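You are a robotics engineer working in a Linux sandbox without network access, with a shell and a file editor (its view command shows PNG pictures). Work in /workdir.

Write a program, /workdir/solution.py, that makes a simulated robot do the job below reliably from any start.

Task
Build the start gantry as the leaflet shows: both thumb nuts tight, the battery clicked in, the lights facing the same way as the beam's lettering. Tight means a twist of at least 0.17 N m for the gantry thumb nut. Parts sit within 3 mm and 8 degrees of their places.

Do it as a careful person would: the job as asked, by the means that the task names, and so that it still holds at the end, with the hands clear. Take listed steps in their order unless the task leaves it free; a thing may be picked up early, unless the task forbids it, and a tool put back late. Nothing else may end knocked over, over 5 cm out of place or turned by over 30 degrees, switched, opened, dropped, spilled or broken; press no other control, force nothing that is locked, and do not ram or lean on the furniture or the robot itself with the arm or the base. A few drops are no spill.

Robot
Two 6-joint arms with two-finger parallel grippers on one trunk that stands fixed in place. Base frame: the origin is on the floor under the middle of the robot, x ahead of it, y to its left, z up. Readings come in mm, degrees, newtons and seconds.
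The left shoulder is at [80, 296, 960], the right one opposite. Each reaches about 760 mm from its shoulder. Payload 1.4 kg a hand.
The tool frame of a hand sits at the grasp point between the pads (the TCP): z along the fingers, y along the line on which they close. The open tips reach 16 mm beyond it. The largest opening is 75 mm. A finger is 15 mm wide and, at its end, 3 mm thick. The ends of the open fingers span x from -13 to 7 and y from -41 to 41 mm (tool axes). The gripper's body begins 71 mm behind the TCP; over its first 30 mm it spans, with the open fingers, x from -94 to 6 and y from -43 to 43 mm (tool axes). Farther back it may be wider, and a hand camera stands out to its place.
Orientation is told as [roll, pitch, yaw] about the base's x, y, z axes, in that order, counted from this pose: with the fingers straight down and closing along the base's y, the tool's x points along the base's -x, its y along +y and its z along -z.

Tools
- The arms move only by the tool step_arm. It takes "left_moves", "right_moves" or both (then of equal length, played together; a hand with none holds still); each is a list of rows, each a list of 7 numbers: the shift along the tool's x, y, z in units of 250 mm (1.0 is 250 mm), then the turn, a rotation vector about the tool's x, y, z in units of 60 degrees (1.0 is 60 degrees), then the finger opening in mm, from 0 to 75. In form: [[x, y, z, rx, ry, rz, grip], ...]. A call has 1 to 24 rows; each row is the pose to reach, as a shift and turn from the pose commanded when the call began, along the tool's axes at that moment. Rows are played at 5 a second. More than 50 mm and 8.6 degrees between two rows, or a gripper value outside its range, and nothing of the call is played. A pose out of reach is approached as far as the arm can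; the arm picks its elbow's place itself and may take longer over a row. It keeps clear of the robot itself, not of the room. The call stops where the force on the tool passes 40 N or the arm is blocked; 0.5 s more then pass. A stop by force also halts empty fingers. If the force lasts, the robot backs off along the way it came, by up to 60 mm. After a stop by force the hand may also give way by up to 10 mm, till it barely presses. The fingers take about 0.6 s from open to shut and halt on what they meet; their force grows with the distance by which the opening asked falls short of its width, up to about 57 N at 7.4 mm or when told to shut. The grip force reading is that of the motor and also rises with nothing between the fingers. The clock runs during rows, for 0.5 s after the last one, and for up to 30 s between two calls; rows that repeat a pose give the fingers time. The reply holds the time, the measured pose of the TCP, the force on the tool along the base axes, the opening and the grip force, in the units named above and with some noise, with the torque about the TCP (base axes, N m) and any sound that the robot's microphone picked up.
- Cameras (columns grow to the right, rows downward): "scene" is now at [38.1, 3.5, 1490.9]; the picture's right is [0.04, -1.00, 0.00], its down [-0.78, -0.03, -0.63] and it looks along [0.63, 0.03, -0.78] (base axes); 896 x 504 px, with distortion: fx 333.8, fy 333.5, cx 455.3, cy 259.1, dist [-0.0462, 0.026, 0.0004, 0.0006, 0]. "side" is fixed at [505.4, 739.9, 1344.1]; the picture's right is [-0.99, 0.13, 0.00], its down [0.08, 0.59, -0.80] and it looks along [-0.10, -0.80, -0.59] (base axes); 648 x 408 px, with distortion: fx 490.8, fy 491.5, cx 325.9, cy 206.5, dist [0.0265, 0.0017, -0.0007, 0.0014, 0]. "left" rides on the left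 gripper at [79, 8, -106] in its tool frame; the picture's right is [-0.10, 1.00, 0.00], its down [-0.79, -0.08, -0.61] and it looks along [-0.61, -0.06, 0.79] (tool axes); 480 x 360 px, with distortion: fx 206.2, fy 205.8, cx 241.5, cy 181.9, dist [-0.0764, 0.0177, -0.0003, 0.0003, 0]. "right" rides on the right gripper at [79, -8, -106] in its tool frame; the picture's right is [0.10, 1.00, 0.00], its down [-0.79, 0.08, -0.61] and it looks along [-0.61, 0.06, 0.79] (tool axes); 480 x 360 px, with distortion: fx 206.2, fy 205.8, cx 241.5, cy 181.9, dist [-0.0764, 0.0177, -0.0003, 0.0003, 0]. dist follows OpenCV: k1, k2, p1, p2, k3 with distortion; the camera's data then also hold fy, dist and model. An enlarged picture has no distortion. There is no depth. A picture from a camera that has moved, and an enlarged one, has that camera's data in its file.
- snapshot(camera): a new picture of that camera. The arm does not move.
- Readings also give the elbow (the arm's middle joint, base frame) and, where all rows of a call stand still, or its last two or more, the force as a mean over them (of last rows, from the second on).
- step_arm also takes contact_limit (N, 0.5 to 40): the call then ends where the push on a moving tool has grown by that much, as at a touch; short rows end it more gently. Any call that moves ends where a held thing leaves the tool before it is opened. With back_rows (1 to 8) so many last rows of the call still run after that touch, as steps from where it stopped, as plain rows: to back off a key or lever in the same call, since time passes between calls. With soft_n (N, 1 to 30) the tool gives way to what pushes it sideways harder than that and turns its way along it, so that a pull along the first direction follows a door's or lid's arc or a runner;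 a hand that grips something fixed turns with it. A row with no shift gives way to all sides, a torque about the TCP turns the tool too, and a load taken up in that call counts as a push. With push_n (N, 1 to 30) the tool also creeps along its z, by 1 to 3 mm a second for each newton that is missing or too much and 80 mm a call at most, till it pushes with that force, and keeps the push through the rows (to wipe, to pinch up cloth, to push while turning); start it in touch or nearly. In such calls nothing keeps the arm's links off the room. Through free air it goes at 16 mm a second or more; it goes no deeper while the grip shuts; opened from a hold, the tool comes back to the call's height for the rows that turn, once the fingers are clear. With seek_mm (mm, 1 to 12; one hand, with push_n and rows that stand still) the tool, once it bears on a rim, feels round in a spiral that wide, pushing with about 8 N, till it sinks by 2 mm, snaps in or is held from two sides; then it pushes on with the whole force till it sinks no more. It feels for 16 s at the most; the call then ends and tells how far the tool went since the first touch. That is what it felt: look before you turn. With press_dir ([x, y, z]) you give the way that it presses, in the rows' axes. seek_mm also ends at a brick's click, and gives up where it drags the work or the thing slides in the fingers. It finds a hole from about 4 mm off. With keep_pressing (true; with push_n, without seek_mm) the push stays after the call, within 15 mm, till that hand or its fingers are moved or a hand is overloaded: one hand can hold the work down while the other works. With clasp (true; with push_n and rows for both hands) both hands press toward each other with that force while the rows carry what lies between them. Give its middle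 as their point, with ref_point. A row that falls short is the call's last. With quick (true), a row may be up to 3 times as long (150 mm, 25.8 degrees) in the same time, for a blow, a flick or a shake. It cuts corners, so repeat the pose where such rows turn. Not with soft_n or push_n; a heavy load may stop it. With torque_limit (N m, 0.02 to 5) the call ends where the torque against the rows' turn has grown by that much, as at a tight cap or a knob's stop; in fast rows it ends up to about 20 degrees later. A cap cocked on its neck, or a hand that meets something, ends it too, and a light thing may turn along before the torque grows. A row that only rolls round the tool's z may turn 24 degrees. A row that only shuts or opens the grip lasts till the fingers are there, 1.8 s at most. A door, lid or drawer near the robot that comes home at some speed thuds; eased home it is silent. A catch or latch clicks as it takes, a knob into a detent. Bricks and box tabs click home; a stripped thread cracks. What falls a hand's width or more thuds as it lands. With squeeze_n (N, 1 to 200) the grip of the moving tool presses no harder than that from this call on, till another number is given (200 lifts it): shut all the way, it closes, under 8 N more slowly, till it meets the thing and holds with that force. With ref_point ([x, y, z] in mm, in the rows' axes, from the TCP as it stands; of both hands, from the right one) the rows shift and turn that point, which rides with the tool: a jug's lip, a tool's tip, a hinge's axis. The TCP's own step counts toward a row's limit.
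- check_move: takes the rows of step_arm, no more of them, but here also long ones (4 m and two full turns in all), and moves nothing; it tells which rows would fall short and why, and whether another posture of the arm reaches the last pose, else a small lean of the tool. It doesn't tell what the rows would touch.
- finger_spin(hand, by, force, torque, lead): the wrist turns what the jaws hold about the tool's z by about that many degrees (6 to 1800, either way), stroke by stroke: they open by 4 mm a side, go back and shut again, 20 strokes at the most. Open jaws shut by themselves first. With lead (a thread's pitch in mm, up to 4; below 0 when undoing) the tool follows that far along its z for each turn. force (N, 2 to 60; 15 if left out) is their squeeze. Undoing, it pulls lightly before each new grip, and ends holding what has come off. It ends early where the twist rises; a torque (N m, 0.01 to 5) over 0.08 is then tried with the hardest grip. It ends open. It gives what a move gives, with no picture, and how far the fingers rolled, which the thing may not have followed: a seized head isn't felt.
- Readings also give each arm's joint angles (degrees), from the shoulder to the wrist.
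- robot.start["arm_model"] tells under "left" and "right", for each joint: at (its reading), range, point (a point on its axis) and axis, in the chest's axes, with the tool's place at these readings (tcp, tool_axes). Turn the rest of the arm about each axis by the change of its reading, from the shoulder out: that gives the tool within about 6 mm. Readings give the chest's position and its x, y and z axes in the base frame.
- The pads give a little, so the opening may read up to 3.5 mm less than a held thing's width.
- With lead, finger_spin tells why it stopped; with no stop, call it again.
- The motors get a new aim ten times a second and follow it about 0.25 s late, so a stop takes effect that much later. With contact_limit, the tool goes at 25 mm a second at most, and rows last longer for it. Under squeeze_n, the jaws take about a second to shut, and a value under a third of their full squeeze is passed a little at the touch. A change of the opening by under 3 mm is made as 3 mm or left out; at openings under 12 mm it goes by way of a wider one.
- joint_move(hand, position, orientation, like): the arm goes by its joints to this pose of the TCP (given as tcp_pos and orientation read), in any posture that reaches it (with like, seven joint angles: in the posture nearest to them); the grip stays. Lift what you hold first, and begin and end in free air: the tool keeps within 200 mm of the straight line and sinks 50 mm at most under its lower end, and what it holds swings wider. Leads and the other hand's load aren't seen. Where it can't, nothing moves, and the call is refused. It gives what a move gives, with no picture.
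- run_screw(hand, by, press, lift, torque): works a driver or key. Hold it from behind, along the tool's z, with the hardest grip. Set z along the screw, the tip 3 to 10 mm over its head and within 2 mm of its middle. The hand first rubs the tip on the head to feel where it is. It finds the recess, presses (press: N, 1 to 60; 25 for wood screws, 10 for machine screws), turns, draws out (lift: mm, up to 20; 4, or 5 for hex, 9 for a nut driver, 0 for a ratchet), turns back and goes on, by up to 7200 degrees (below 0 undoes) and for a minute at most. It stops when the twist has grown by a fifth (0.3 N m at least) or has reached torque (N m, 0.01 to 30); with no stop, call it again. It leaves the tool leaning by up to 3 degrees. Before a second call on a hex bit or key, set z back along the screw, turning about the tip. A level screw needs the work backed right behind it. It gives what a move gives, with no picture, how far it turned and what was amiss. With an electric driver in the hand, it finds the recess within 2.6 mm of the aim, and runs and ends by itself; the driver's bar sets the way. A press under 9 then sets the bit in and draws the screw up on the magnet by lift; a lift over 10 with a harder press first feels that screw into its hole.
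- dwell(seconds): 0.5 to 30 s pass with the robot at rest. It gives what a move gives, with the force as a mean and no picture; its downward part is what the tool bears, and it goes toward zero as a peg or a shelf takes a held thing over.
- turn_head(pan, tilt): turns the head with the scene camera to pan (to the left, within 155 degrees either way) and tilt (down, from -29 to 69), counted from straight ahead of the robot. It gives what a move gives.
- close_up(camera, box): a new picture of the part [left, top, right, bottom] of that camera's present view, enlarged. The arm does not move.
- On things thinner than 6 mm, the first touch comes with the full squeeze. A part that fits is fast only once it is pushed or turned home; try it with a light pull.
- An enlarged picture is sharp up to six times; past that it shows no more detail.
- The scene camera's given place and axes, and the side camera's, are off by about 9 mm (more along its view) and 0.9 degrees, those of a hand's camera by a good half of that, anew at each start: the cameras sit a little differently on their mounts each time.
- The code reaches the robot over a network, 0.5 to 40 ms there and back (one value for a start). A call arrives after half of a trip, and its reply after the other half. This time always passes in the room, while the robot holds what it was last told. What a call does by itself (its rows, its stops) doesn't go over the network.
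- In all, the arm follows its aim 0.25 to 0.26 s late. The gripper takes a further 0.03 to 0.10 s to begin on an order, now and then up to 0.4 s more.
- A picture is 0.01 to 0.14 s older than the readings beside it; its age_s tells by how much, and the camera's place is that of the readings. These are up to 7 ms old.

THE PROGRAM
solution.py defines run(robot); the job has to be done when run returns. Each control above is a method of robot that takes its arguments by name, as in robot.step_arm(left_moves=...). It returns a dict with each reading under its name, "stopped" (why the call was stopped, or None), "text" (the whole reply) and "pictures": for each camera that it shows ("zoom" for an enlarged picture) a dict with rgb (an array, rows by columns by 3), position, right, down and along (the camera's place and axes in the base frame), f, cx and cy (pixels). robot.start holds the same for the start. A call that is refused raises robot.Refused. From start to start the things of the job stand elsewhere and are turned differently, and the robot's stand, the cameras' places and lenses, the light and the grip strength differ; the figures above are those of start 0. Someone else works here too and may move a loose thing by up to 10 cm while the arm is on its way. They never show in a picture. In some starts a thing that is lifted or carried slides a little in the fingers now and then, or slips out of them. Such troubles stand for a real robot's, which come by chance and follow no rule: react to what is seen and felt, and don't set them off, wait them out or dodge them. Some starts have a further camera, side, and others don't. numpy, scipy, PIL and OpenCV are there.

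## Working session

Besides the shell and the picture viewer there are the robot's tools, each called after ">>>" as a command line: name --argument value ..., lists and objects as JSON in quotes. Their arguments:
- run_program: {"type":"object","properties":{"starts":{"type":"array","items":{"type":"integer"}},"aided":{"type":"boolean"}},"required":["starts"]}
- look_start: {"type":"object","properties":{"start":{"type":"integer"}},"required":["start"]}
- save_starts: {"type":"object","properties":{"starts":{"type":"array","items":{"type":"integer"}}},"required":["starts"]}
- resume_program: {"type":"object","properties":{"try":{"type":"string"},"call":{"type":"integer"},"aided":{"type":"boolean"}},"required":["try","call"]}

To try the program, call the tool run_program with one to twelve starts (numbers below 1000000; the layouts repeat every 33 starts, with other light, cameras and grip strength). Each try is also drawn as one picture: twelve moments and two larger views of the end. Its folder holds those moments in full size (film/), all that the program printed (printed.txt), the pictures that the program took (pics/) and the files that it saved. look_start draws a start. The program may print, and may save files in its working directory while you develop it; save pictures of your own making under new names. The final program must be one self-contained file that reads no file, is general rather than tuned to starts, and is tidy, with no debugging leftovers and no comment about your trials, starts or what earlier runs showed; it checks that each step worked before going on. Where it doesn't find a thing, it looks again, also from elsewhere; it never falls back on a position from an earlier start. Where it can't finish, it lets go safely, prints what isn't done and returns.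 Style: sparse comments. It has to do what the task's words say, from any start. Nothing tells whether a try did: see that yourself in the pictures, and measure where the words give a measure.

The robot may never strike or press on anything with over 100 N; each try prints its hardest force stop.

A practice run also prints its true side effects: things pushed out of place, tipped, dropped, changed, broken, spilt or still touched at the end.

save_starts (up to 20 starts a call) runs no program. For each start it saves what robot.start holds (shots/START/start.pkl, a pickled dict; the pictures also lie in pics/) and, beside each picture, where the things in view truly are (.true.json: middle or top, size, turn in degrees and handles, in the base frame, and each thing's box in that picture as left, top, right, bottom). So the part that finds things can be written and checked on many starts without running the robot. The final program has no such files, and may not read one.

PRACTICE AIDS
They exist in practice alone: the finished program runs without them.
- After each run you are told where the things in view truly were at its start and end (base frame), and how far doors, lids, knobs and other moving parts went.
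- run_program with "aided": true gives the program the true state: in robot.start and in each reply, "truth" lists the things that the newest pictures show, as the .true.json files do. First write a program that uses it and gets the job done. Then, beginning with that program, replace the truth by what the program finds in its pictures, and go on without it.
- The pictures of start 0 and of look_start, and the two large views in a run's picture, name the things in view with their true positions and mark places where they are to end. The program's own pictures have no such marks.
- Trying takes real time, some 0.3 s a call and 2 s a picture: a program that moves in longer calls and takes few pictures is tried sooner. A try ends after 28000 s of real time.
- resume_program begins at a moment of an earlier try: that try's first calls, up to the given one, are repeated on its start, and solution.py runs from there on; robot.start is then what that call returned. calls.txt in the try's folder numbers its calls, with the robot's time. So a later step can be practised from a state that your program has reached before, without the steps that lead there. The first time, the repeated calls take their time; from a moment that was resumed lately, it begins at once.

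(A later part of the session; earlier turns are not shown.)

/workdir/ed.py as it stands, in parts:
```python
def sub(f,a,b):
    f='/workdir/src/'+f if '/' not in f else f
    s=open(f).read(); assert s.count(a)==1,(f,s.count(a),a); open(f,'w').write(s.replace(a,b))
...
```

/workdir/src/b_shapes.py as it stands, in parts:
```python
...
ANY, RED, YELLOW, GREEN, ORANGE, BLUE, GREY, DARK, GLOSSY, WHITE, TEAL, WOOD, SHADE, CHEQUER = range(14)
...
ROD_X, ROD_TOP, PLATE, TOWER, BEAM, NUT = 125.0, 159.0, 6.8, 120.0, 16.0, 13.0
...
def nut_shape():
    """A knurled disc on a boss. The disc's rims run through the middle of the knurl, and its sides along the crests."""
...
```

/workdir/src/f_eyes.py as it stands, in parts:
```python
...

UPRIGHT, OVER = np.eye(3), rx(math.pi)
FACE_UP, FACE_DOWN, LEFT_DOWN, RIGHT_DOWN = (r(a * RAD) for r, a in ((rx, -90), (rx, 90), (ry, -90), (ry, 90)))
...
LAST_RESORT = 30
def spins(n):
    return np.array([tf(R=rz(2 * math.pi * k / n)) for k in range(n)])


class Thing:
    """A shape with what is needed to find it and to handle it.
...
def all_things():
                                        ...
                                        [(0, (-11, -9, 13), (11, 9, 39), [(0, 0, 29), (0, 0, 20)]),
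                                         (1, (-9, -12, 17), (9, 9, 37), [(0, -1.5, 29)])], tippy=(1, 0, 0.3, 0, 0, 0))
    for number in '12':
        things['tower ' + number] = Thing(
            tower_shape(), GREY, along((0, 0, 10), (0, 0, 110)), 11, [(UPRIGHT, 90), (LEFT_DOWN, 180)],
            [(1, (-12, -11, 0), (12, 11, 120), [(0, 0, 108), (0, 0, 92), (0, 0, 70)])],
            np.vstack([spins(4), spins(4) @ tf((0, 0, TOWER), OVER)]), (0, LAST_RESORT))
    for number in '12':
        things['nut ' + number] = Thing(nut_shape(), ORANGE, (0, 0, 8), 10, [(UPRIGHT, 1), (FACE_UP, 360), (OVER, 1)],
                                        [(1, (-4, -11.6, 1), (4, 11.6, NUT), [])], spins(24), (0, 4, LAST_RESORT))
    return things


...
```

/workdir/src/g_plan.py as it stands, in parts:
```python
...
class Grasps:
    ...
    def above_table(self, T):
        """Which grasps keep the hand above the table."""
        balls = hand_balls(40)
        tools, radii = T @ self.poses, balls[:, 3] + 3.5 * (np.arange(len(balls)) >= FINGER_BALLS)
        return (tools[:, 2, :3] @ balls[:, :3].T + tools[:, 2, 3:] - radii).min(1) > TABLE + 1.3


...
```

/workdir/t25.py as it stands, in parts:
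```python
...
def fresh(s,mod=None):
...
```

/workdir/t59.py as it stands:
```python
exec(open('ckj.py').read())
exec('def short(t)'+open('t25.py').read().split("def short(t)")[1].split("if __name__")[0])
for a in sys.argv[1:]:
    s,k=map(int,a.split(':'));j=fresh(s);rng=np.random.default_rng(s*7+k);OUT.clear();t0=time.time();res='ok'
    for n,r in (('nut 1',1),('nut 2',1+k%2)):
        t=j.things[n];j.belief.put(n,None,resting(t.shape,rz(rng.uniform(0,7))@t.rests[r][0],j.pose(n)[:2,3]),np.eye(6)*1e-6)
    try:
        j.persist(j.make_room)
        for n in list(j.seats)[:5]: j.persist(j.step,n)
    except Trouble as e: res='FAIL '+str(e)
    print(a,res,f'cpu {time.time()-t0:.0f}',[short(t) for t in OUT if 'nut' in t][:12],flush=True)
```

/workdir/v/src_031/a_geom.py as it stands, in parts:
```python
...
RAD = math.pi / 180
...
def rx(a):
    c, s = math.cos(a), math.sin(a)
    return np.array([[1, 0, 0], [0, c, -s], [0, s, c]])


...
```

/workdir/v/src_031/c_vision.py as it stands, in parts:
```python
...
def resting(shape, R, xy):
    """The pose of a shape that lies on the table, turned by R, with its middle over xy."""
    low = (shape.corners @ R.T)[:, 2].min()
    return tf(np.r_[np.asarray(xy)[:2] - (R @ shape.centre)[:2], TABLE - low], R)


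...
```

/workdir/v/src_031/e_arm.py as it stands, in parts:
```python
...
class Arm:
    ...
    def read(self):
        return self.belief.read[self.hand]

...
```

```bash
cd /workdir && cat src/h_job.py
```

```text
# ---------------------------------------------------------------- handling

PARKED = {hand: np.array([22 * side, -25, 30, 70, 0, 0]) * RAD for hand, side in SIDE.items()}
GAZE = np.array([-math.sin(25 * RAD), 0, math.cos(25 * RAD)])
SCENERY = ('leaflet', 'rack')
HOVERS = ((85, 10), (40, 45), (60, 0))
FIRM = 200


def sliding(shift, angle):
    """The covariance of a thing's slide between the fingers."""
    return variance((shift, 0.03, shift), (0.05, angle, 0.05))


class Hands:
    """Finds, picks up, carries and puts down the things."""

    def __init__(self, robot):
        self.robot, self.belief, self.things = robot, Belief(), all_things()
        self.arms = {hand: Arm(robot, self.belief, hand) for hand in SIDE}
        self.eyes = Eyes(robot, self.belief, self.arms, self.things)
        self.grasps = {name: Grasps(thing) for name, thing in self.things.items() if thing.pinches}
        self.balls = {name: shape_balls(thing.shape, tf()) for name, thing in self.things.items()}
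        self.pad_give, self.shoved, self.misses = 2.2, collections.Counter(), collections.Counter()

    def pose(self, name):
        return self.belief.pose(name)

    def held(self, hand):
        return next((name for name in self.eyes.known if self.belief.parent[name] == hand), None)

    def holder(self, name):
        return next((hand for hand in SIDE if self.held(hand) == name), None)

    def lose(self, name):
        self.belief.hand_over(name, None)
        self.eyes.known.remove(name)

    def loose(self):
        return [name for name in self.eyes.known if name in self.grasps and self.belief.parent[name] is None]

    def layout(self, *without):
        return [(name, self.pose(name)) for name in self.eyes.known
                if name not in without and self.belief.parent[name] not in SIDE]

    def world(self, hand, *without):
        return World(self.eyes, hand, self.layout(*without))

    def worlds(self, layout):
        return {hand: World(self.eyes, hand, layout, PARKED[OTHER[hand]]) for hand in SIDE}

    def elbow_room(self, name, poses, layout, edges=True):
        """How far a thing would keep from the others and from the table's edges, at each of these poses."""
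        balls = self.balls[name]
        P = balls[:, :3] @ poses[:, :3, :3].swapaxes(1, 2) + poses[:, None, :3, 3]
        x, y, _ = np.moveaxis(apply(inv(self.pose('table')), P), -1, 0)
        spare = np.min([-x - 20, x + TABLE_DEPTH, y - 20, TABLE_WIDTH - y - 20], axis=0) + (0 if edges else 1e3)
        for other, T in layout:
            for B, half in self.things[other].shape.blocks:
                spare = np.minimum(spare, block_distance(P, T @ B, half))
        return (spare - balls[:, 3]).min(1)

    def near(self, layout, distance):
        """The loose things within a distance of those in a layout, the nearest first."""
        spare = {name: self.elbow_room(name, self.pose(name)[None], layout, False)[0] for name in self.loose()}
        return sorted((name for name in spare if spare[name] < distance), key=spare.get)

    def rests(self, name, layout, any_tilt=False):
        """Free poses in which to put a thing down, tilt by tilt, with what each costs."""
        thing = self.things[name]
        grid = lifted(list(itertools.product(range(240, 561, 20), range(-440, 441, 20))), 0)
        remote = np.hypot(grid[:, 0] - 380, np.maximum(abs(grid[:, 1]) - 60, 0) / 2)
        for (R, period), tippy in zip(thing.rests, thing.tippy):
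            poses, costs = [], []
            for yaw in range(0, period, 30) if any_tilt or tippy < LAST_RESORT else ():
                options = np.tile(resting(thing.shape, rz(yaw * RAD) @ R, (0, 0)), (len(grid), 1, 1))
                options[:, :3, 3] += grid
                if not yaw or np.ptp((thing.shape.corners @ R.T)[:, :2], axis=0).max() > 42:
                    spare = self.elbow_room(name, options, layout)
                merit = np.where(spare > 20, np.minimum(spare, 80) - 0.4 * remote, -np.inf)
                for _ in range(12):
                    if merit.max() > -np.inf:
                        k = merit.argmax()
                        poses.append(options[k])
                        costs.append(tippy + 10 / spare[k])
                        merit[np.linalg.norm(grid - grid[k], axis=1) < 75] = -np.inf
            if poses:
                yield np.array(poses), costs

    def travel(self, hand, q, width=None):
        arm, name = self.arms[hand], self.held(hand)
        load = shape_balls(self.things[name].shape, self.belief.local[name]) if name else np.zeros((0, 4))
        path = self.world(hand).route(arm.q, q, max(arm.width, width or 0), load)
        if width:
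            arm.grip = float(width)
        arm.follow(path, 36 if name else 45)
        arm.regain()

    def park(self, hand):
        if abs(self.arms[hand].q - PARKED[hand]).max() > 8 * RAD:
            self.travel(hand, PARKED[hand])

    def look(self, hand, name, more=0.0):
        camera = hand + ' camera'
        view = self.eyes.picture(camera, self.eyes.corners(name), 6 + 3 * self.eyes.spread(camera, name))
        return self.eyes.measure([view], name, more)

    def viewpoints(self, hand, point, distance, margin, steep=(0.6, 1)):
        """Postures from which the hand's camera sees a point, the easiest first; `steep` bounds the sine of its dip."""
        arm, world = self.arms[hand], self.world(hand)
        poses = np.array([tf(point, rz(way * RAD) @ ry(lean * RAD) @ rz(roll * RAD) @ OVER)
                          for way in range(0, 360, 20) for lean in (10, 30, 50, 70) for roll in range(0, 360, 30)])
        poses = poses @ tf(-MOUNT - distance * GAZE)
        q = arm.solve(poses)
        cameras = (poses @ tf(MOUNT))[:, :3, 3]
        dip = (cameras[:, 2] - point[2]) / distance
        good = (room(q) > 6) & (dip > steep[0]) & (dip <= steep[1])
        good[good] = world.clearance(q[good], arm.width, enough=margin + 1) > margin if good.any() else []
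        for name, T in self.layout():
            good[good] = ~self.things[name].shape.hides(apply(inv(T), cameras[good]), apply(inv(T), point + (0, 0, 25)))
        return sorted(q[good], key=lambda q: abs(q - arm.q) @ JOINT_ARMS + 2000 / room(q))

    def missing(self):
        return [name for name in self.things if name not in self.eyes.known]

    def review(self, view):
        """Searches a picture for the things that have left their places, and for all that are missing."""
        moved = [name for name in self.loose() + ['base'] * (view.camera == SCENE)
                 if name in self.eyes.known and self.eyes.gone(view, name)]
        self.note(f'{moved} seem gone in {view.camera}') if moved else 0  #D
        for name in moved + self.missing():
            if view.camera == SCENE or name in self.grasps:
                self.eyes.find(view, name)

    def survey(self):
        self.review(self.eyes.overview())

    def search(self, wanted):
        """Looks for missing things: with the head's camera, and then with the hands' from place to place."""
        for hand in SIDE:
            self.park(hand)
        self.survey()
        places = [np.array([x, y, TABLE]) for y in (130, 380, -130, -380) for x in (540, 330)]
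        while places and set(wanted) & set(self.missing()):
            last = [self.pose(name)[:3, 3] for name in wanted if name in self.missing() and name in self.belief.local]
            point = places.pop(int(cdist(places, last).min(1).argmin()) if last else 0)
            hand = 'left' if point[1] > 0 else 'right'
            self.park(OTHER[hand])
            for q in self.viewpoints(hand, point, 320, 45)[:1]:
                self.travel(hand, q, 60)
                self.look(hand, 'base')
                self.review(self.eyes.picture(hand + ' camera'))

    def find_afresh(self, names):
        for name in names:
            self.lose(name)
        self.search(names)

    def calibrate(self, hand):
        """Learns where the hand's camera sits and how the joints misread, from three views of the base that agree."""
        arm, taken, agreeing, before = self.arms[hand], [], 0, self.belief.copy()
        self.park(OTHER[hand])
        for along in (40, 0, 80) * 3:
            point = self.pose('base')[:3, 3] + (0, along * SIDE[hand], 10)
            options = self.viewpoints(hand, point, 290, 25 if agreeing else 45, (0.7, 1))[:40]
            if not options:
                continue
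            self.travel(hand, max(options, key=lambda q: min([abs(q - t)[2:].sum() for t in taken], default=0)), 60)
            taken.append(arm.q)
            self.eyes.check_fingers(hand)
            if self.look(hand, 'base', 0.06):
                agreeing += 1
            if agreeing and self.eyes.surprise > 3 * SURPRISING:
                self.note('calibration starts afresh')  #D
                self.belief.restore(before)
                agreeing = 0
            if agreeing == 3:
                return
        if not agreeing:
            raise Trouble(f'the {hand} camera did not make out the base')

    def recognise(self, hand, name):
        """Makes sure of how a loose thing lies, from close by. Returns whether it lies about as believed."""
        thing, camera, before = self.things[name], hand + ' camera', self.pose(name)
        span = 6 + 2.5 * self.eyes.spread(camera, name)
        view = self.eyes.picture(camera, self.eyes.corners(name), span + 10)
        seen = self.eyes.identify(view, name, apply(before, thing.spine.mean(0)), span, before)
        seen = seen._replace(pose=seen.pose @ nearest_twin(thing, seen.pose, before))
        good = seen.backed > self.eyes.least(name) + 0.08 and seen.coloured > 0.1 and not self.eyes.taken(name, seen.pose)
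        if good and np.linalg.norm(gap(seen.pose, before)[3:]) > 25 * RAD:
            self.eyes.lay(camera, name, seen)
            return False
        found = self.eyes.measure([view], name, start=seen.pose if good else None)
        if found is False:
            self.lose(name)
            if not self.eyes.find(self.eyes.picture(camera), name):
                self.eyes.phantoms.append((name, apply(before, thing.shape.centre)))
        return found is not False

    def approach(self, hand, name, G, width):
        """Brings the fingers round a thing, looking at it on the way; open ones open wider where there is room."""
        arm, world, tool = self.arms[hand], self.world(hand), self.pose(name) @ G
        way_in = arm.solve(np.array([backed_off(tool, back) for back in (0, 20, 40)]))
        if width > OPENING and world.clearance(way_in, width + 10).min() > 4:
            width += 10
        hovers = arm.solve(np.array([raised(backed_off(tool, back), up) for back, up in HOVERS]))
        hover = next((q for q in hovers if room(q) > 2 and world.clearance(q[None], width)[0] > 8), way_in[-1])
        self.travel(hand, hover, width)
        if name in self.loose() and not self.recognise(hand, name):
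            raise Changed(f'the {name} does not lie as expected')
        self.review(self.eyes.picture(hand + ' camera'))
        if name not in self.loose():
            self.look(hand, 'base')
        for back in (24, 0):
            tool = self.pose(name) @ G
            if np.isinf(self.world(hand, name).cost(tool[None], width, 10, slack=1)[0]):
                raise Changed(f'the {name} is not free to be taken so')
            arm.line(*([backed_off(tool, 40), backed_off(tool, back)] if back else [raised(tool, 1.5)]))
            if self.look(hand, name) is False:
                self.belief.loosen(name, variance((4, 4, 0), (0, 0, 5)))
                if name != 'base' and name not in self.loose():
                    self.lose(name)
                raise Trouble(f'the {name} is no longer there')
            if back:
                arm.settle(backed_off(self.pose(name) @ G, back), across=2.5, up=3, tilt=3, yaw=3, tries=2)
        arm.settle(self.pose(name) @ G, across=1.2, up=1.0, tilt=2.5, yaw=3, tries=4)

    def shut(self, hand, name, width, squeeze=FIRM):
        """Shuts the fingers on a thing; too narrow a grip has caught only an edge, unless the pads are softer."""
        arm = self.arms[hand]
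        arm.fingers(0, squeeze_n=squeeze)
        if abs(arm.width - width) > 1.5 or arm.reply[hand + '_finger_force'] < min(0.7 * squeeze, 30):
            arm.fingers(0)
        self.note(f'width {arm.width} of {width} force {arm.reply[hand + "_finger_force"]}') if squeeze == FIRM else 0  #D
        if not -2.5 < width - arm.width < self.pad_give:
            self.pad_give = min(self.pad_give + 0.5 * (0 < width - arm.width < 4), 4)
            arm.fingers(width + OPENING)
            self.belief.loosen(name, variance((4, 4, 0), (0, 0, 5)))
            raise Trouble(f'the fingers did not shut on the {name}')

    def pick(self, name, move):
        hand, grasps, belief = move.hand, self.grasps[name], self.belief
        arm, G, width = self.arms[hand], grasps.poses[move.grasp], grasps.widths[move.grasp]
        belief.relabel(name, move.twin)
        self.park(OTHER[hand])
        try:
            self.approach(hand, name, G, width + OPENING)
            self.shut(hand, name, width)
        except Trouble as trouble:
            self.misses[name] += 1
            grasps.shun(G, (0.2 if isinstance(trouble, Changed) else 1.5) * self.misses[name] ** 2)
            raise
        self.misses[name] = 0
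        belief.hand_over(name, hand)
        belief.loosen(name, variance((0.7, 3, 0.7), (3, 1.5, 4)), G[:3, 3])
        square = np.cross(belief.local[name][:3, :3] @ G[:3, 1], EY)
        centre = apply(belief.local[name], G[:3, 3])
        squared = tf(centre * (1, 0, 1), turn(square)) @ tf(-centre) @ belief.local[name]
        M = lever(centre - squared[:3, 3])
        belief.observe(hand, name, squared, M.T @ np.linalg.inv(variance((1e3, 0.3, 1e3), (0.6, 1e3, 0.6))) @ M)

    def sees_held(self, hand, name):
        """Measures the thing in the fingers, where it may have slid. Returns whether it was made out."""
        about, before, tries = inv(self.belief.local[name])[:3, 3], self.belief.copy(), []
        if self.arms[hand].width < 8:
            raise Trouble(f'the {name} has slipped out')
        for shift, angle, handicap in ((0.5, 1, 0), (5, 12, 0.04)):
            self.belief.restore(before)
            self.belief.loosen(name, sliding(shift, angle), about)
            found = self.look(hand, name, handicap - 0.06)
            if found is None or (found and self.eyes.merit > 0.07):
                return True
            tries += [(self.eyes.merit - handicap, self.belief.copy())] * found
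        if tries:
            self.belief.restore(max(tries, key=lambda found: found[0])[1])
        return bool(tries)

    def check_hold(self, hand, name):
        if not self.sees_held(hand, name):
            raise Trouble(f'the {name} has slipped in the fingers')

    def withdraw(self, hand):
        """Backs the open hand out along its fingers, or upward where that is freer."""
        arm, world = self.arms[hand], self.world(hand)
        options = []
        for back, up in ((40, 0), (30, 20), (25, 0), (0, 35), (0, 20), (12, 0)):
            q = arm.solve(np.array([raised(backed_off(arm.pose, back * k), up * k) for k in (0.3, 0.6, 1)]))
            if room(q).min() > -1:
                options.append((min(world.clearance(q, arm.width).min(), 3) - 0.1 * len(options), back, up))
        if options:
            _, back, up = max(options)
            arm.line(raised(backed_off(arm.pose, back), up), speed=12)

    def release(self, hand, name, parent):
        arm, width = self.arms[hand], self.arms[hand].width
        arm.fingers(width + 5)
        self.belief.hand_over(name, parent)
        arm.fingers(width + OPENING)
        self.withdraw(hand)

    def fitness(self, hand, name, poses, slack=2.5, **needs):
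        """What it costs to bring the held thing to each of these poses, and to let go of it there."""
        world = World(self.eyes, hand, self.layout(), PARKED[OTHER[hand]])
        return world.cost(poses @ inv(self.belief.local[name]), self.arms[hand].width + OPENING, slack=slack, **needs)

    def resting_place(self, name, hand, planned):
        """The planned pose for the held thing or else the best free one, and how much room the hand lacks there."""
        twins = self.things[name].twins
        for any_tilt in (False, True):
            free = [np.concatenate(column) for column in zip(*self.rests(name, self.layout(), any_tilt))]
            options = [(planned[None], [0])] if planned is not None else []
            for slack, (poses, extra) in itertools.product((2.5, 6, 12), options + [free] * bool(free)):
                poses = (poses[:, None] @ twins).reshape(-1, 4, 4)
                costs = self.fitness(hand, name, raised(poses, 1), slack) + np.repeat(extra, len(twins))
                if np.isfinite(costs.min()):
                    return poses[costs.argmin()], slack
        raise Trouble(f'no place was found to put the {name} down')

    def put_down(self, name, hand, planned=None):
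        arm, thing = self.arms[hand], self.things[name]
        T, slack = self.resting_place(name, hand, planned)

        def tool(over):
            return raised(T, over) @ inv(self.belief.local[name])

        def height():
            return self.eyes.corners(name)[:, 2].min() - TABLE

        self.travel(hand, arm.path([tool(28)])[0])
        sure = self.sees_held(hand, name)
        self.look(hand, 'base')
        self.review(self.eyes.picture(hand + ' camera'))
        if (self.elbow_room(name, T[None], self.layout(), False)[0] < 5
                or np.isinf(self.fitness(hand, name, raised(T, 2)[None], slack + 1)[0])):
            raise Changed(f'the place for the {name} is no longer free')
        if sure:
            arm.line(tool(7), speed=8)
            arm.settle(tool(6), across=5, up=2.5, tilt=1.5, yaw=6, tries=3)
        point = apply(self.belief.local[name], thing.shape.centre)
        for _ in range(3 if sure else 6):
            if arm.sink(np.clip(height() + 4, 8, 12), point) < 3 or height() < -2:
                break
        arm.relax()
        self.note(f'put down at height {height():.1f} off {gap(self.pose(name), T) / SC}')  #D
        self.release(hand, name, None)
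        self.eyes.lay_as_is(name)
        self.recognise(hand, name)

    def shoves(self, name):
        """Where the fingertips start, how they move, how hard they bear down, how the thing will then lie, and a cost.

        A low thing is hooked from behind or, less surely, dragged by its top; a tall one is tipped over."""
        T, thing = self.pose(name), self.things[name]
        spot, top = apply(T, thing.spine.mean(0)), self.eyes.corners(name)[:, 2].max()
        if top < TABLE + 32:
            B, half = max(thing.shape.blocks, key=lambda block: block[1].prod())
            spot[2] = apply(T @ B, half * CUBE)[:, 2].max() + 4
            for far, way in itertools.product((45, 85), lifted(ring(1, 12), 0)):
                behind = next(spot - t * way for t in itertools.count() if block_distance(spot - t * way, T @ B, half) > 9)
                yield behind, (far + 8) * way, 3, tf(far * way) @ T, 0
                yield spot, far * way, 4, tf(far * way) @ T, 6
            return
        spot[2] = top - 12 - 48 * (name == 'flag') + 6 * name.endswith('light')
        for way in [sign * T[:3, axis] for axis in ((1,) if name == 'flag' else (0, 1)) for sign in (1, -1)]:
            R = turn(np.cross(EZ, way) * 90 * RAD) @ T[:3, :3]
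            yield spot - 28 * way, 46 * way, 0, resting(thing.shape, R, spot + (top - TABLE + 25) / 2 * way), 0

    def shove(self, name, keep_off, helps=lambda end: True):
        """Shifts a thing with the shut fingertips, if possible to a pose that helps. Returns whether there was a way."""
        if self.shoved[name] >= 6:
            return False
        T, layout, grasps, options = self.pose(name), self.layout(name), self.grasps[name], []
        round_it, without = self.worlds(layout + [(name, T)]), self.worlds(layout)
        turns = np.array([tf(R=rz(way * RAD) @ ry(lean * RAD) @ rz(roll * RAD) @ OVER) for way in range(0, 360, 15)
                          for lean in (10, 30, 45, 55, 62) for roll in range(0, 360, 20)])
        tips = turns[:, :3, :3] @ np.array([(x, y, 16) for x in (6.5, -4.65) for y in (-2.7, 2.7)]).T
        turns[:, :3, 3] = np.c_[-tips[:, :2].mean(2), -tips[:, 2].min(1)]
        for start, shift, force, end, risk in self.shoves(name):
            spare = self.elbow_room(name, np.array([nudged(T, gap(end, T) * k) for k in (0.4, 0.7, 1)]), layout)
            if spare.min() < 8 or self.elbow_room(name, end[None], keep_off)[0] < 15:
                continue
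            then = min((grasps.table(world, end @ self.things[name].twins) + grasps.costs).min() for world in without.values())
            then = min(then, 8) + risk + 40 / spare[-1] + np.linalg.norm(end[:2, 3] - (400, 0)) / 200
            for hand in SIDE:
                tools = tf(start) @ turns
                cost = sum(without[hand].cost(tf(shift * k) @ tools, 1, rough=True) for k in (0, 1))
                tools = tools[np.argsort(cost)[:min(np.isfinite(cost).sum(), 150)]]
                if len(tools):
                    low = raised(tools, -1.5 * force)
                    cost = round_it[hand].cost(tools, 1) + sum(without[hand].cost(tf(shift * k) @ low, 1) for k in (0.4, 1))
                    options.append((cost.min() / 2 + then, hand, tools[cost.argmin()], shift, force, end))
        options = sorted((option for option in options if np.isfinite(option[0])), key=lambda option: option[0])
        if not options:
            return False
        cost, hand, tool, shift, force, _ = next((option for option in options[:8] if helps(option[-1])), options[0])
        self.note(f'== shove {name} {hand} {cost:.1f} tilt {math.acos(-tool[2, 2]) / RAD:.0f} by {shift} {force}')  #D
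        arm = self.arms[hand]
        self.park(OTHER[hand])
        self.approach(hand, name, inv(T) @ tool, 1)
        self.shoved[name] += 1
        self.lose(name)
        if force:
            arm.sink(12, 16 * EZ)
        arm.send(*arm.commands(arm.path([tf(shift * k / 10) @ arm.pose for k in range(1, 11)]), -force))
        arm.line(raised(arm.pose, 30))
        self.withdraw(hand)
        self.search([name])
        return True

    def recover(self):
        """Gets both hands clear after a mishap; what is still held stays in the hand."""
        for hand, arm in self.arms.items():
            name = self.held(hand)
            arm.relax()
            if name and arm.width < 8:
                self.lose(name)
            if not self.held(hand):
                if arm.grip == 0:
                    arm.fingers(arm.width + OPENING)
                if self.world(hand).clearance(arm.q[None], arm.width)[0] < 10:
                    self.withdraw(hand)
        if 'base' in self.eyes.known:
            self.belief.loosen('base', variance((3, 3, 0), (0, 0, 1)))
            self.survey()

    def note(self, text):  #D
        print(f'{self.robot.t:5.0f} {text}')  #D
```

```bash
cd /workdir && grep -n "def nut_shape" -A14 src/b_shapes.py; cat ckj.py; cat > /tmp/dbg1.py <<'E'
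exec(open('ckj.py').read())
j=fresh(2)
g=j.grasps['nut 1']
for G,w,c in zip(g.poses,g.widths,g.costs):
    print(np.round(G[:3,3],1),np.round(G[:3,2],2),np.round(G[:3,0],2),round(c,2))
t=j.things['nut 1']
for R,p in t.rests:
    T=resting(t.shape,R,(400,0))
    print('rest',np.round(T[:3,2],2),T[2,3],[int(g.above_table(T@S).sum()) for S in t.twins], np.nonzero(np.any([g.above_table(T@S) for S in t.twins],axis=0))[0])
E
python3 /tmp/dbg1.py
```

```text
187:def nut_shape():
188-    """A knurled disc on a boss. The disc's rims run through the middle of the knurl, and its sides along the crests."""
189-    s = Shape(1.0, 2.0, 0.45)
190-    s.prism(ring(12.1, 36), 2.7, NUT, ORANGE)
191-    for side in s.edges[2::3]:
192-        side[:, :2] *= 1.035
193-    s.prism(ring(7.6, 24), 0, 2.7, ORANGE)
194-    for radius, (F, z) in itertools.product((4.6, 2.8), ((tf(), NUT), (tf(R=rx(math.pi)), 0))):
195-        s.mark(ring(radius, 16), z + 0.3, ANY, F)
196-    return s.done()
197-
198-
199-def battery_shape():
200-    s = Shape(1.0, 2.0, gloss=D('gloss', 0.14))
201-    s.box(-13, 13, -8.5, 8.5, 0, 46, DARK, radius=1.3)
"""ckjob(path): a kinematic Builder in the state of a checkpoint"""
import sys; _a=sys.argv; sys.argv=sys.argv[:1]
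exec(open('t25.py').read().split("def short(t)")[0]); sys.argv=_a
def ckjob(path):
    s=pickle.load(open(path,'rb'));j=fresh(0);j.belief.__dict__.update(s['belief']);j.eyes.known=s['eyes']['known'];j.__dict__.update(s['job'])
    for h,a in j.arms.items(): a.__dict__.update(s['arms'][h]); a.hw=a.width*(a.grip==0)
    return j
[-2.   0.  19.3] [ 0.  0. -1.] [-1.  0.  0.] 1.15
[ 2.  0. 20.] [-0.26  0.   -0.97] [-0.97  0.    0.26] 1.23
[ 4.   0.  19.5] [-0.5   0.   -0.87] [-0.87  0.    0.5 ] 1.25
[ 4.   0.  18.8] [-0.62  0.   -0.79] [-0.79  0.    0.62] 1.2
[ 4.   0.  17.9] [-0.71  0.   -0.71] [-0.71  0.    0.71] 1.15
[-12.    0.   18.1] [-0.79  0.   -0.62] [-0.62  0.    0.79] 1.07
[-13.    0.   19.1] [-0.87  0.   -0.5 ] [-0.5   0.    0.87] 0.97
[-7.   0.  20.2] [-0.97  0.   -0.26] [-0.26  0.    0.97] 0.94
[-3.   0.  20.2] [-1.  0. -0.] [-0.  0.  1.] 0.92
[11.   0.  -0.7] [-0.97  0.    0.26] [0.26 0.   0.97] 1.66
[10.   0.  -3.9] [-0.87  0.    0.5 ] [0.5  0.   0.87] 1.86
[ 8.   0.  -5.3] [-0.79  0.    0.62] [0.62 0.   0.79] 1.84
[ 7.   0.  -6.2] [-0.71  0.    0.71] [0.71 0.   0.71] 1.82
[ 7.   0.  -6.9] [-0.62  0.    0.79] [0.79 0.   0.62] 1.8
[ 6.   0.  -7.4] [-0.5   0.    0.87] [0.87 0.   0.5 ] 1.74
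[ 2.   0.  -7.4] [-0.26  0.    0.97] [0.97 0.   0.26] 1.49
[-1.   0.  -6.3] [-0.  0.  1.] [1. 0. 0.] 1.27
[-1.  0. -7.] [0.26 0.   0.97] [ 0.97  0.   -0.26] 1.35
[-5.   0.  -6.5] [0.5  0.   0.87] [ 0.87  0.   -0.5 ] 1.41
[-5.   0.  -5.8] [0.62 0.   0.79] [ 0.79  0.   -0.62] 1.37
[-5.   0.  -4.9] [0.71 0.   0.71] [ 0.71  0.   -0.71] 1.31
[10.   0.  -5.1] [0.79 0.   0.62] [ 0.62  0.   -0.79] 1.21
[14.   0.  -6.1] [0.87 0.   0.5 ] [ 0.5   0.   -0.87] 1.02
[ 9.   0.  -7.2] [0.97 0.   0.26] [ 0.26  0.   -0.97] 0.94
[-11.    0.    9.8] [1. 0. 0.] [ 0.  0. -1.] 1.27
[-11.    0.   13.7] [ 0.97  0.   -0.26] [-0.26  0.   -0.97] 1.43
[-9.   0.  16.9] [ 0.87  0.   -0.5 ] [-0.5   0.   -0.87] 1.55
[-8.   0.  18.3] [ 0.79  0.   -0.62] [-0.62  0.   -0.79] 1.61
[-8.   0.  19.2] [ 0.71  0.   -0.71] [-0.71  0.   -0.71] 1.64
[-6.   0.  19.9] [ 0.62  0.   -0.79] [-0.79  0.   -0.62] 1.55
[-5.   0.  20.4] [ 0.5   0.   -0.87] [-0.87  0.   -0.5 ] 1.48
[-2.   0.  20.4] [ 0.26  0.   -0.97] [-0.97  0.   -0.26] 1.31
rest [0. 0. 1.] 740.0 [8, 8, 8, 8, 8, 8, 8, 8, 8, 8, 8, 8, 8, 8, 8, 8, 8, 8, 8, 8, 8, 8, 8, 8] [ 0  1  2  3 28 29 30 31]
rest [0. 1. 0.] 752.1 [0, 0, 0, 0, 0, 1, 5, 1, 0, 0, 0, 0, 0, 0, 0, 0, 0, 0, 3, 0, 0, 0, 0, 0] [ 9 10 11 20 24 25 26 27]
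rest [ 0. -0. -1.] 753.0 [8, 8, 8, 8, 8, 8, 8, 8, 8, 8, 8, 8, 8, 8, 8, 8, 8, 8, 8, 8, 8, 8, 8, 8] [12 13 14 15 16 17 18 19]
```

```bash
cd /workdir && cat > /tmp/p1.py <<'E'
from ed import *
sub('f_eyes.py',"""Thing(nut_shape(), ORANGE, (0, 0, 8), 10, [(UPRIGHT, 1), (FACE_UP, 360), (OVER, 1)],
                                        [(1, (-4, -11.6, 1), (4, 11.6, NUT), [])], spins(24), (0, 4, LAST_RESORT))""",
"""Thing(
            nut_shape(), ORANGE, (0, 0, 8), 10, [(UPRIGHT, 1), (FACE_UP, 360), (LEANING, 360), (OVER, 1)],
            [(1, (-4, -11.6, 1), (4, 11.6, NUT), [])], spins(24), (0, 4, 8, LAST_RESORT))""")
sub('f_eyes.py',"UPRIGHT, OVER = np.eye(3), rx(math.pi)","UPRIGHT, LEANING, OVER = np.eye(3), rx(-100 * RAD), rx(math.pi)")
E
cp /tmp/p1.py p1_tmp.py && python3 p1_tmp.py && rm p1_tmp.py && (timeout 550 python3 t59.py 2:1 5:1 & timeout 550 python3 t59.py 6:1 8:1; wait)
```

```text
2:1 ok cpu 11 ['staging nut 1 b1 later None L 11 to [296 334 752 ]', 'nut 1: L 2 t15', 'nut 2: L 3 t40']
6:1 ok cpu 22 ['nut 1: L 11 t0 stop [380 333 752]', 'nut 1: L 2 t30', 'nut 2: L 3 t40']
8:1 ok cpu 13 ['nut 1: L 4 t0', 'nut 2: R 11 t15 stop [ 360 -346 752]', 'nut 2: R 2 t15']
5:1 FAIL the nut 1 was not found cpu 54 ['leaving nut 1 None', 'shove nut 1 L 10 t30 by [ 46 -80 0 ] 3', 'shove nut 1 L 9 t30 by [ -0 -93 0.] 3', 'shove nut 1 L 6 t30 by [-80 -46 0 ] 3', 'shove nut 1 R 9 t30 by [45 26 0 ] 3', 'shove nut 1 L 9 t30 by [ 45 -26 0 ] 3', 'shove nut 1 R 9 t30 by [-45 26 0 ] 3', 'TROUBLE no way was found to bring the nut 1 to its place', 'TROUBLE the nut 1 was not found', 'TROUBLE the nut 1 was not found', 'TROUBLE the nut 1 was not found', 'TROUBLE the nut 1 was not found']
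```

```bash
cd /workdir && sed -n 130,366p src/f_eyes.py
```

```text
            if other == name:
                continue
            parts = [(self.shape(other), self.belief.pose(other))]
            if other in SIDE and not view.camera.startswith(other):
                parts.append((Balls(other, self.arms[other].q, self.arms[other].width), tf()))
            for shape, T in parts:
                d = apply(T, shape.centre) - eye
                t = np.clip(d @ way, 0, distance)
                if np.linalg.norm(d - t * way) < shape.reach + reach * t / distance:
                    found.append((shape, T))
        return found

    def spread(self, camera, name):
        """By how many millimetres the thing's outline may be off across the view."""
        T, shape = self.belief.pose(name), self.shape(name)
        cov, eye = self.belief.doubt(camera, name), self.belief.pose(camera)[:3, 3]
        worst = 0.0
        for p in apply(T, shape.centre + 0.5 * np.diag(np.ptp(shape.corners, axis=0))) if name not in SIDE else [T[:3, 3]]:
            way = unit(p - eye)
            A = (np.eye(3) - np.outer(way, way)) @ lever(p - T[:3, 3])[:3]
            worst = max(worst, np.linalg.eigvalsh(A @ cov @ A.T)[-1])
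        return math.sqrt(worst)

    def measure(self, views, name, more=0.0, start=None):
        """Fits a known thing in the pictures: True if it is there, False if it isn't, None if it is out of sight.

        `more` asks for so much more of its edges to show."""
        camera, shape, T = views[0].camera, self.shape(name), self.belief.pose(name)
        for view in views:
            view.pose = self.belief.pose(camera)
        blockers = self.blockers(views[0], name, apply(T, shape.centre), shape.reach + 20)
        if probes(views[0], shape, T, blockers, 3)[1].clip(0).sum() < 60:
            return None
        best = track(views, shape, T, self.belief.doubt(camera, name), self.spread(camera, name), blockers, start)
        if best.length < 25:
            return None
        self.trace(views, name, best, blockers)  #D
        (colour,), area = match(views[0], shape, best.pose, blockers=blockers, surround=False)
        least = max(self.least(name) + more, 0.68 * (self.weigh(camera, name, best)[1] > SURPRISING))
        shown = best.backed + 0.3 * min(colour / (area + 10), 0)
        self.merit = shown - self.least(name)
        if shown < least:
            return False
        self.accept(camera, name, best)
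        return True

    @staticmethod
    def least(name):
        """The share of its edges that a thing has to show; the base's chequer shows many in a wrong place too."""
        return {'base': 0.66, 'nut': 0.48, 'battery': 0.48}.get(name.split()[0], 0.54)

    def pursue(self, views, name, cov, about=(0, 0, 0)):
        """Measures a thing, and where it isn't as believed, allows for a move of that covariance."""
        found = self.measure(views, name)
        if found is False:
            before = self.belief.copy()
            self.belief.loosen(name, cov, about)
            found = self.measure(views, name, 0.03)
            if not found:
                self.belief.restore(before)
        return found

    def gone(self, view, name):
        """Whether a picture shows the thing's place, without the thing."""
        shape, T = self.shape(name), self.belief.pose(name)
        view.pose, centre = self.belief.pose(view.camera), apply(T, shape.centre)
        blockers = self.blockers(view, name, centre, shape.reach + 10)
        uv, area, _ = probes(view, shape, T)
        distance = np.linalg.norm(centre - view.pose[:3, 3])
        if not view.holds(uv, 8).all() or distance > 2.2 * view.f or centre[2] > view.pose[2, 3] - 0.4 * distance:
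            return False
        T = slide(view, shape, T, 3 + 3 * self.spread(view.camera, name), blockers)
        (score,), seen = match(view, shape, T, blockers=blockers, surround=False)
        return seen > 0.7 * area.clip(0).sum() and score < -0.3 * seen

    def weigh(self, camera, name, seen):
        """The noise of a sighting, and by how many variances it is off the belief."""
        noise = np.linalg.inv(seen.information + np.linalg.inv(variance(1e3, 1e3))) + variance(0.1, 0.06)
        if name != 'table':
            shape = self.shape(name)
            sight = apply(seen.pose, shape.centre) - self.belief.pose(camera)[:3, 3]
            noise[:3, :3] += np.outer(sight, sight) * (3.5 * shape.rough ** 2 / shape.reach) ** 2
        off = gap(seen.pose, self.belief.pose(name))
        return noise, off @ np.linalg.solve(self.belief.doubt(camera, name) + noise, off)

    def accept(self, camera, name, seen):
        C = self.belief.pose(camera)
        noise, self.surprise = self.weigh(camera, name, seen)
        if self.surprise > SURPRISING:
            noise = noise + self.belief.excuse(camera, name, gap(seen.pose, self.belief.pose(name)))
        self.belief.observe(camera, name, inv(C) @ seen.pose, np.linalg.inv(axes(C).T @ noise @ axes(C)))

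    def check_fingers(self, hand):
        view = self.picture(hand + ' camera', [apply(self.belief.pose(hand), (0, y, z))
                                               for y in (-40, 40) for z in (-40, 16)], 10)
        return self.measure([view], hand)

    def overview(self):
        return self.picture(SCENE, [(x, y, TABLE) for x in (170, 850) for y in (-620, 560)])

    def find_table(self, view):
        """Finds the table by its far edge and right end, and the leaflet by the notch that it makes in that edge."""
        grid = np.stack(np.meshgrid(np.arange(200, 1000, 4.0), np.arange(-800, 600, 4.0)), -1)
        uv = view.project(lifted(grid.reshape(-1, 2), TABLE))[0].reshape(grid.shape)
        wood = cv2.morphologyEx((sample(view.colour(WOOD), uv) * view.holds(uv) > 0.5).astype(np.uint8),
                                cv2.MORPH_OPEN, np.ones((5, 5)))
        labels = cv2.connectedComponents(wood)[1]
        top = labels == np.bincount(labels[labels > 0], minlength=2)[1:].argmax() + 1
        if top.sum() < 4000:
            raise Trouble('the table was not seen')
        edge = np.array([row[on][-1] for row, on in zip(grid, top) if on.any()])
        R = max((rz(a * RAD)[:2, :2] for a in np.arange(-15, 15.1, 0.5)),
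                key=lambda R: np.exp(-abs(edge @ R[:, 0] - np.percentile(edge @ R[:, 0], 88)) / 5).sum())
        corner = R @ (np.percentile(edge @ R[:, 0], 88), np.percentile(grid[top] @ R[:, 1], 0.3))
        T = tf(np.r_[corner, TABLE], rz(heading(R)))
        seen = fit([view], table_shape(), T, np.linalg.inv(variance((15, 15, 4), (0.4, 0.4, 2))), (), 16)
        self.trace([view], 'table', seen, ())  #D
        self.belief.put('table', None, T, variance((40, 40, 0.1), (0.01, 0.01, 10)))
        self.accept(SCENE, 'table', seen._replace(information=np.linalg.inv(variance((4, 4, 8), (2, 2, 0.5)))))
        depth, along = ((edge - corner) @ R).T
        notch = (depth < -70) & (depth > -300) & (along > 60) & (along < TABLE_WIDTH - 60)
        if notch.sum() > 40:
            self.find(view, 'leaflet', [np.r_[np.median(edge[notch], axis=0), TABLE]])

    def on_table(self, points, margin):
        x, y, _ = apply(inv(self.belief.pose('table')), points).T
        return (x < -margin) & (x > margin - TABLE_DEPTH) & (y > margin) & (y < TABLE_WIDTH - margin)

    def suspects(self, view, name, count):
        """The spots on the table where a picture shows the thing's colour, and no known thing accounts for it."""
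        thing, free = self.things[name], np.ones(view.size[::-1], np.float32)
        for other in self.known:
            for block, half in self.shape(other).blocks if other != name else ():
                uv, depth = view.project(apply(self.belief.pose(other) @ block, (half + 1.5) * CUBE))
                if depth.min() > 20:
                    cv2.fillConvexPoly(free, cv2.convexHull(uv.astype(np.int32)), 0.4 * (other[:-1] == name[:-1]))
        heat = view.colour(thing.colour) * free
        heat = view.blurred(heat, 0.6 * thing.girth) - 1.5 * view.blurred(heat, 2.2 * thing.girth)
        heat *= np.minimum(4 * view.blurred(view.colour(WOOD), 3 * thing.girth), 1)
        for hand, arm in self.arms.items():
            P, radii = arm_balls(hand, arm.q, arm.width)
            radii = radii + 3 + 2 * math.sqrt(np.trace(self.belief.doubt(view.camera, hand)[:3, :3]) / 3)
            for (u, v), depth, radius in zip(*view.project(P), radii):
                if depth > 2 * radius + 20:
                    cv2.circle(heat, (int(u), int(v)), int(radius * view.f / depth), 0, -1)
        step = min(8, thing.girth)
        grid = lifted(np.stack(np.meshgrid(np.arange(150, 900, step), np.arange(-650, 620, step)), -1).reshape(-1, 2), 0)
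        grid = grid[self.on_table(grid, 0)]
        reach = np.linalg.norm(thing.spine[-1] - thing.spine[0]) / 2
        best, spots = np.zeros(len(grid)), grid.copy()
        for R, period in thing.rests[:2 if thing.colour == GREY else 1]:
            level = reach > 0 and abs((R @ unit(thing.spine[-1] - thing.spine[0]))[2]) < 0.5
            span = min(period, 180) * RAD
            for yaw in np.linspace(0, span, math.ceil(span * reach / thing.girth * 1.5) if level else 1, endpoint=False):
                spine = apply(resting(thing.shape, rz(yaw) @ R, (0, 0)), thing.spine)
                uv = view.project((grid[:, None] + spine).reshape(-1, 3))[0].reshape(len(grid), -1, 2)
                score = np.sqrt((sample(heat, uv.swapaxes(0, 1)).T * view.holds(uv)).clip(0)).mean(1) ** 2
                spots[score > best] = grid[score > best] + spine.mean(0)
                best = np.maximum(best, score)
        for other in self.known:
            if other != name and other[:-1] == name[:-1]:
                best[np.linalg.norm((spots - self.corners(other).mean(0))[:, :2], axis=1) < 24] = 0
        for other, point in self.phantoms:
            if other[:-1] == name[:-1] and view.camera == SCENE:
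                best[np.linalg.norm((spots - point)[:, :2], axis=1) < 20] *= 0.1
        found = []
        while len(found) < count and best.max() > 0.03:
            found.append(spots[best.argmax()].copy())
            best[np.linalg.norm((spots - found[-1])[:, :2], axis=1) < 30 + 0.4 * reach] = 0
        return found

    def identify(self, view, name, point, span, believed=None):
        """The best fit of a thing that rests on the table near a point; its usual and its believed pose count more."""
        thing = self.things[name]
        blockers = self.blockers(view, name, point, thing.shape.reach + span)
        starts = guesses(view, thing.shape, thing.rests, thing.spine.mean(0), point, span, blockers, min(8, 2 * len(thing.rests)))
        tried = [self.examine(view, name, T, span, blockers) for T in starts + [believed] * (believed is not None)]

        def merit(f):
            usual = ((f.pose @ thing.twins)[:, 2, :3] @ thing.rests[0][0][2]).max() > 0.9
            return f.score + (usual + 1.6 * (believed is not None and f is tried[-1])) * (4 + 0.05 * f.length)

        if thing.colour == CHEQUER:
            best = max(tried, key=merit).pose
            tried = [self.examine(view, name, best @ tf(shift), 20, blockers) for shift in CHEQUER_REPEATS] + tried
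        best = max(tried, key=merit)
        self.trace([view], name, best, blockers, tried)  #D
        return best

    def examine(self, view, name, T, span, blockers):
        shape = self.shape(name)
        T = slide(view, shape, T, span / 5, blockers, level=True)
        prior = np.linalg.inv(variance((10, 10, 1.2 if shape.reach < 100 else 8), (1, 1, 12)))
        return fit([view], shape, T, prior, blockers, 1.5 + shape.reach / 60)

    def taken(self, name, T):
        """Whether another known thing is where this one would be."""
        centres = [apply(self.belief.pose(other), self.shape(other).centre) for other in self.known if other != name]
        return any(np.linalg.norm(centre - apply(T, self.shape(name).centre)) < 16 for centre in centres)

    def find(self, view, name, points=None):
        """Searches a picture for a thing that rests on the table, and looks closer at what may be it."""
        thing, found = self.things[name], []
        view.pose = self.belief.pose(view.camera)
        span = 12 + 0.2 * thing.shape.reach
        for point in points or self.suspects(view, name, 4):
            close = self.picture(view.camera, point, span + (1.1 if len(thing.spine) > 1 else 1.5) * thing.shape.reach)
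            seen = self.identify(close, name, point, span)
            if not self.taken(name, seen.pose):
                found.append(seen)
                if seen.backed > 0.7 and seen.coloured > 0.3 and seen.length > 60:
                    break
        found = [f for f in found if f.backed > max(self.least(name), 0.55) and f.coloured > 0 and f.length > 55
                 and self.on_table(apply(f.pose, thing.shape.centre), 0)]
        if found:
            seen = max(found, key=lambda f: f.score)
            if name in self.belief.local:
                seen = seen._replace(pose=seen.pose @ nearest_twin(thing, seen.pose, self.belief.pose(name)))
            self.lay(view.camera, name, seen)
        return bool(found)

    def lay(self, camera, name, seen):
        """Starts afresh with a thing that was seen resting on the table."""
        self.belief.put(name, None, seen.pose, np.zeros((6, 6)))
        self.lay_as_is(name, 40, 30)
        self.accept(camera, name, seen)
        if name not in self.known:
            self.known.append(name)

    def lay_as_is(self, name, shift=3, yaw=5):
        shape, T = self.shape(name), self.belief.pose(name)
        R = max((R for R, _ in self.things[name].rests), key=lambda R: max(R[2] @ (T @ S)[2, :3] for S in self.things[name].twins))
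        T = T @ max(self.things[name].twins[::-1], key=lambda S: round(R[2] @ (T @ S)[2, :3], 3) + 1e-4 * np.trace(S))
        self.belief.put(name, None, resting(shape, rz(heading(T[:3, :3] @ R.T)) @ R, apply(T, shape.centre)), np.zeros((6, 6)))
        lying = R[2, 2] < 0.9
        self.belief.loosen(name, variance((shift, shift, 0.3 + 0.3 * lying), (0.2 + lying, 0.2 + lying, yaw)), shape.centre)
```

```bash
cd /workdir && grep -n "LEANING" src/*.py && cat all25.sh && cat exp/e14.py && cat exp/e11.py && cat build.py && ls runs/031_start90/*.pkl | tail -5
```

```text
src/f_eyes.py:5:UPRIGHT, LEANING, OVER = np.eye(3), rx(-100 * RAD), rx(math.pi)
src/f_eyes.py:67:            nut_shape(), ORANGE, (0, 0, 8), 10, [(UPRIGHT, 1), (FACE_UP, 360), (LEANING, 360), (OVER, 1)],
#!/bin/bash
# all25.sh [suffix]: offline run of all layouts
export OMP_NUM_THREADS=1 OPENBLAS_NUM_THREADS=1
timeout 570 python3 t25.py $(for s in $(seq 0 2 32); do echo $s$1; done) > v/a.txt 2>&1 &
timeout 570 python3 t25.py $(for s in $(seq 1 2 32); do echo $s$1; done) > v/b.txt 2>&1; wait
cat v/a.txt v/b.txt | sort -n | sed -E 's/no way was found to bring the/noway/g; s/ to its place//g; s/TROUBLE/T/g' > v/c.txt
grep ' ok .*\[\]' v/c.txt | awk '{printf "%s(%s,%ss) ",$1,$4,$6}'; echo; grep -v ' ok .*\[\]' v/c.txt | cut -c1-260
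CK, FIRST = '/workdir/runs/027_start57/ck0407_stepnut1.pkl', 'nut 1'
def run(robot):
    r, j = resumed(robot, CK)
    try:
        names = list(j.seats)
        for name in names[names.index(FIRST):]: j.persist(j.step, name)
        for hand in SIDE: j.park(hand)
    except Trouble as e: print('GAVE UP', e)
    except Exception: print(traceback.format_exc()[-900:])
    r.save()

_run, _Builder = run, Builder
class TimeUp(BaseException): pass
_add = Log.add
def _capped(s, n, k, r):
    _add(s, n, k, r)
    if s.t > 2700: raise TimeUp
Log.add = _capped
def run(robot):
    r = Log(robot); t0 = time.process_time()
    try: _run(r)
    except TimeUp: print('TIME CAP')
    except Exception: print(traceback.format_exc()[-600:])
    r.save(); print('t', round(r.t), 'cpu', round(time.process_time() - t0))
import sys,re,glob,json,os
"""build.py [extra files]: dev build. build.py final: the tidy program."""
src=''.join(open(f).read() for f in sorted(glob.glob('/workdir/src/*.py')))
src=re.sub(r"D\('\w+', *(-?[\w.]+)\)",r'\1',src)
if sys.argv[1:]==['final']:
    src=''.join(l for l in src.splitlines(True) if not l.rstrip().endswith('#D'))
else:
    src+=open('/workdir/exp/devtools.py').read()+''.join(open(f).read() for f in sys.argv[1:])
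open('/workdir/solution.py','w').write(src);compile(src,'solution.py','exec');print(src.count('\n'),'lines')
runs/031_start90/ck0284_stepbeam.pkl
runs/031_start90/ck0379_stepnut1.pkl
runs/031_start90/ck0586_stepnut2.pkl
runs/031_start90/ck0769_stand_down.pkl
runs/031_start90/log.pkl
```

```bash
cd /workdir && time ./all25.sh 2>&1 | cut -c1-150 | tail -40
```

```text
1(13,31s) 2(14,13s) 4(15,25s) 5(14,40s) 6(16,25s) 7(12,16s) 8(14,16s) 9(12,13s) 10(15,21s) 11(16,25s) 12(15,21s) 13(14,12s) 14(15,19s) 15(16,22s) 16(1
0 ok picks 16 cpu 20 ['leaving battery None', 'shove battery L 12 t55 by [-42 73 0 ] 4']
3 ok picks 16 cpu 13 ['leaving nut 2 None', 'shove nut 2 L 21 t55 by [-38 22 0 ] 4']
24 ok picks 18 cpu 21 ['leaving beam None', 'leaving nut 1 None', 'shove beam L 5 t45 by [-80 46 0 ] 3', 'shove nut 1 L 6 t62 by [-80 46 0 ] 3']
real	5m11.250s
user	9m55.619s
sys	0m9.294s
```

```bash
cd /workdir && wc -l v/c.txt && grep -c ' ok ' v/c.txt; sed -i "1s|.*|CK, FIRST = '/workdir/runs/031_start90/ck0769_stand_down.pkl', 'nut 2'|" exp/e14.py && python3 build.py exp/e14.py && grep -n "def resumed" -A22 exp/devtools.py; tail -30 runs/031_start90/printed.txt | cut -c1-170
```

```text
33 v/c.txt
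33
2988 lines
48:def resumed(robot, path):
49-    s = pickle.load(open(path, 'rb')); r = Log(robot); r.before = s['n']
50-    pics = {c.split()[0]: dict(p, rgb=np.zeros(p['rgb'], np.uint8)) for c, p in s['lenses'].items()}
51-    r.start = dict(s['arms']['left']['reply'], **{k: v for k, v in s['arms']['right']['reply'].items() if k.startswith('right')}, pictures=pics)
52-    j = Builder(r); j.belief.__dict__.update(s['belief']); j.eyes.__dict__.update(s['eyes']); j.__dict__.update(s['job']); j.done = set(j.done); j.placed = s['job'].get('fitted', j.placed)
53-    for h, a in j.arms.items(): a.__dict__.update(s['arms'][h])
54-    return r, j
55-if 'Builder' in globals():
56-    _persist = Builder.persist
57-    def _kept(self, step, *args):
58-        checkpoint(self, step.__name__ + ''.join(args)); return _persist(self, step, *args)
59-    Builder.persist = _kept
Could not go on: no way was found to bring the nut 2 to its place.
Not done: nut 2, battery, red light, green light, yellow light, flag.
t 926 cpu 80
```

>>> resume_program --try "031_start90" --call 769

```text
start 90: the program ran to its end; ended at 945 s after 39 calls; force stops 0; side effects: none; picture: runs/032_start90/film.png
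truly, at the start (base frame, mm): gantry base middle [546.0, -39.0, 820.0], turned -89.0 degrees; gantry beam middle [617.0, 29.0, 751.0], turned -91.0 degrees; truss tower middle [657.0, 205.0, 800.0], turned -117.0 degrees; truss tower middle [525.0, 300.0, 800.0], turned -80.0 degrees; red start light middle [433.0, -206.0, 760.0], turned -110.0 degrees; yellow start light middle [481.0, -476.0, 752.0], turned -9.0 degrees; green start light middle [382.0, -241.0, 760.0], turned 61.0 degrees; chequered flag middle [423.0, -11.0, 784.0], turned -110.0 degrees; gantry thumb nut middle [447.0, 110.0, 746.0], turned -84.0 degrees; gantry thumb nut middle [761.0, 182.0, 746.0], turned -146.0 degrees; block battery middle [433.0, 175.0, 749.0], turned -11.0 degrees
truly, at the end (base frame, mm): gantry base middle [380.0, -21.0, 820.0], turned -88.0 degrees; gantry beam middle [379.0, -21.0, 878.0], turned 92.0 degrees; truss tower middle [376.0, 104.0, 807.0], turned -88.0 degrees; truss tower middle [383.0, -145.0, 807.0], turned -178.0 degrees; red start light middle [433.0, -206.0, 760.0], turned -110.0 degrees; yellow start light middle [481.0, -476.0, 752.0], turned -9.0 degrees; green start light middle [382.0, -241.0, 760.0], turned 61.0 degrees; chequered flag middle [394.0, 261.0, 749.0], turned 2.0 degrees; gantry thumb nut middle [509.0, 17.0, 752.0], turned 116.0 degrees; gantry thumb nut middle [376.0, 104.0, 889.0], turned -145.0 degrees; block battery middle [433.0, 175.0, 749.0], turned -11.0 degrees
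truly, parts that move: pedal bin lid turns from 0 (shut) to 94 (open) degrees: -0 at the start, -0 to -0 on the way, -0 at the end
GAVE UP no way was found to bring the nut 2 to its place
```

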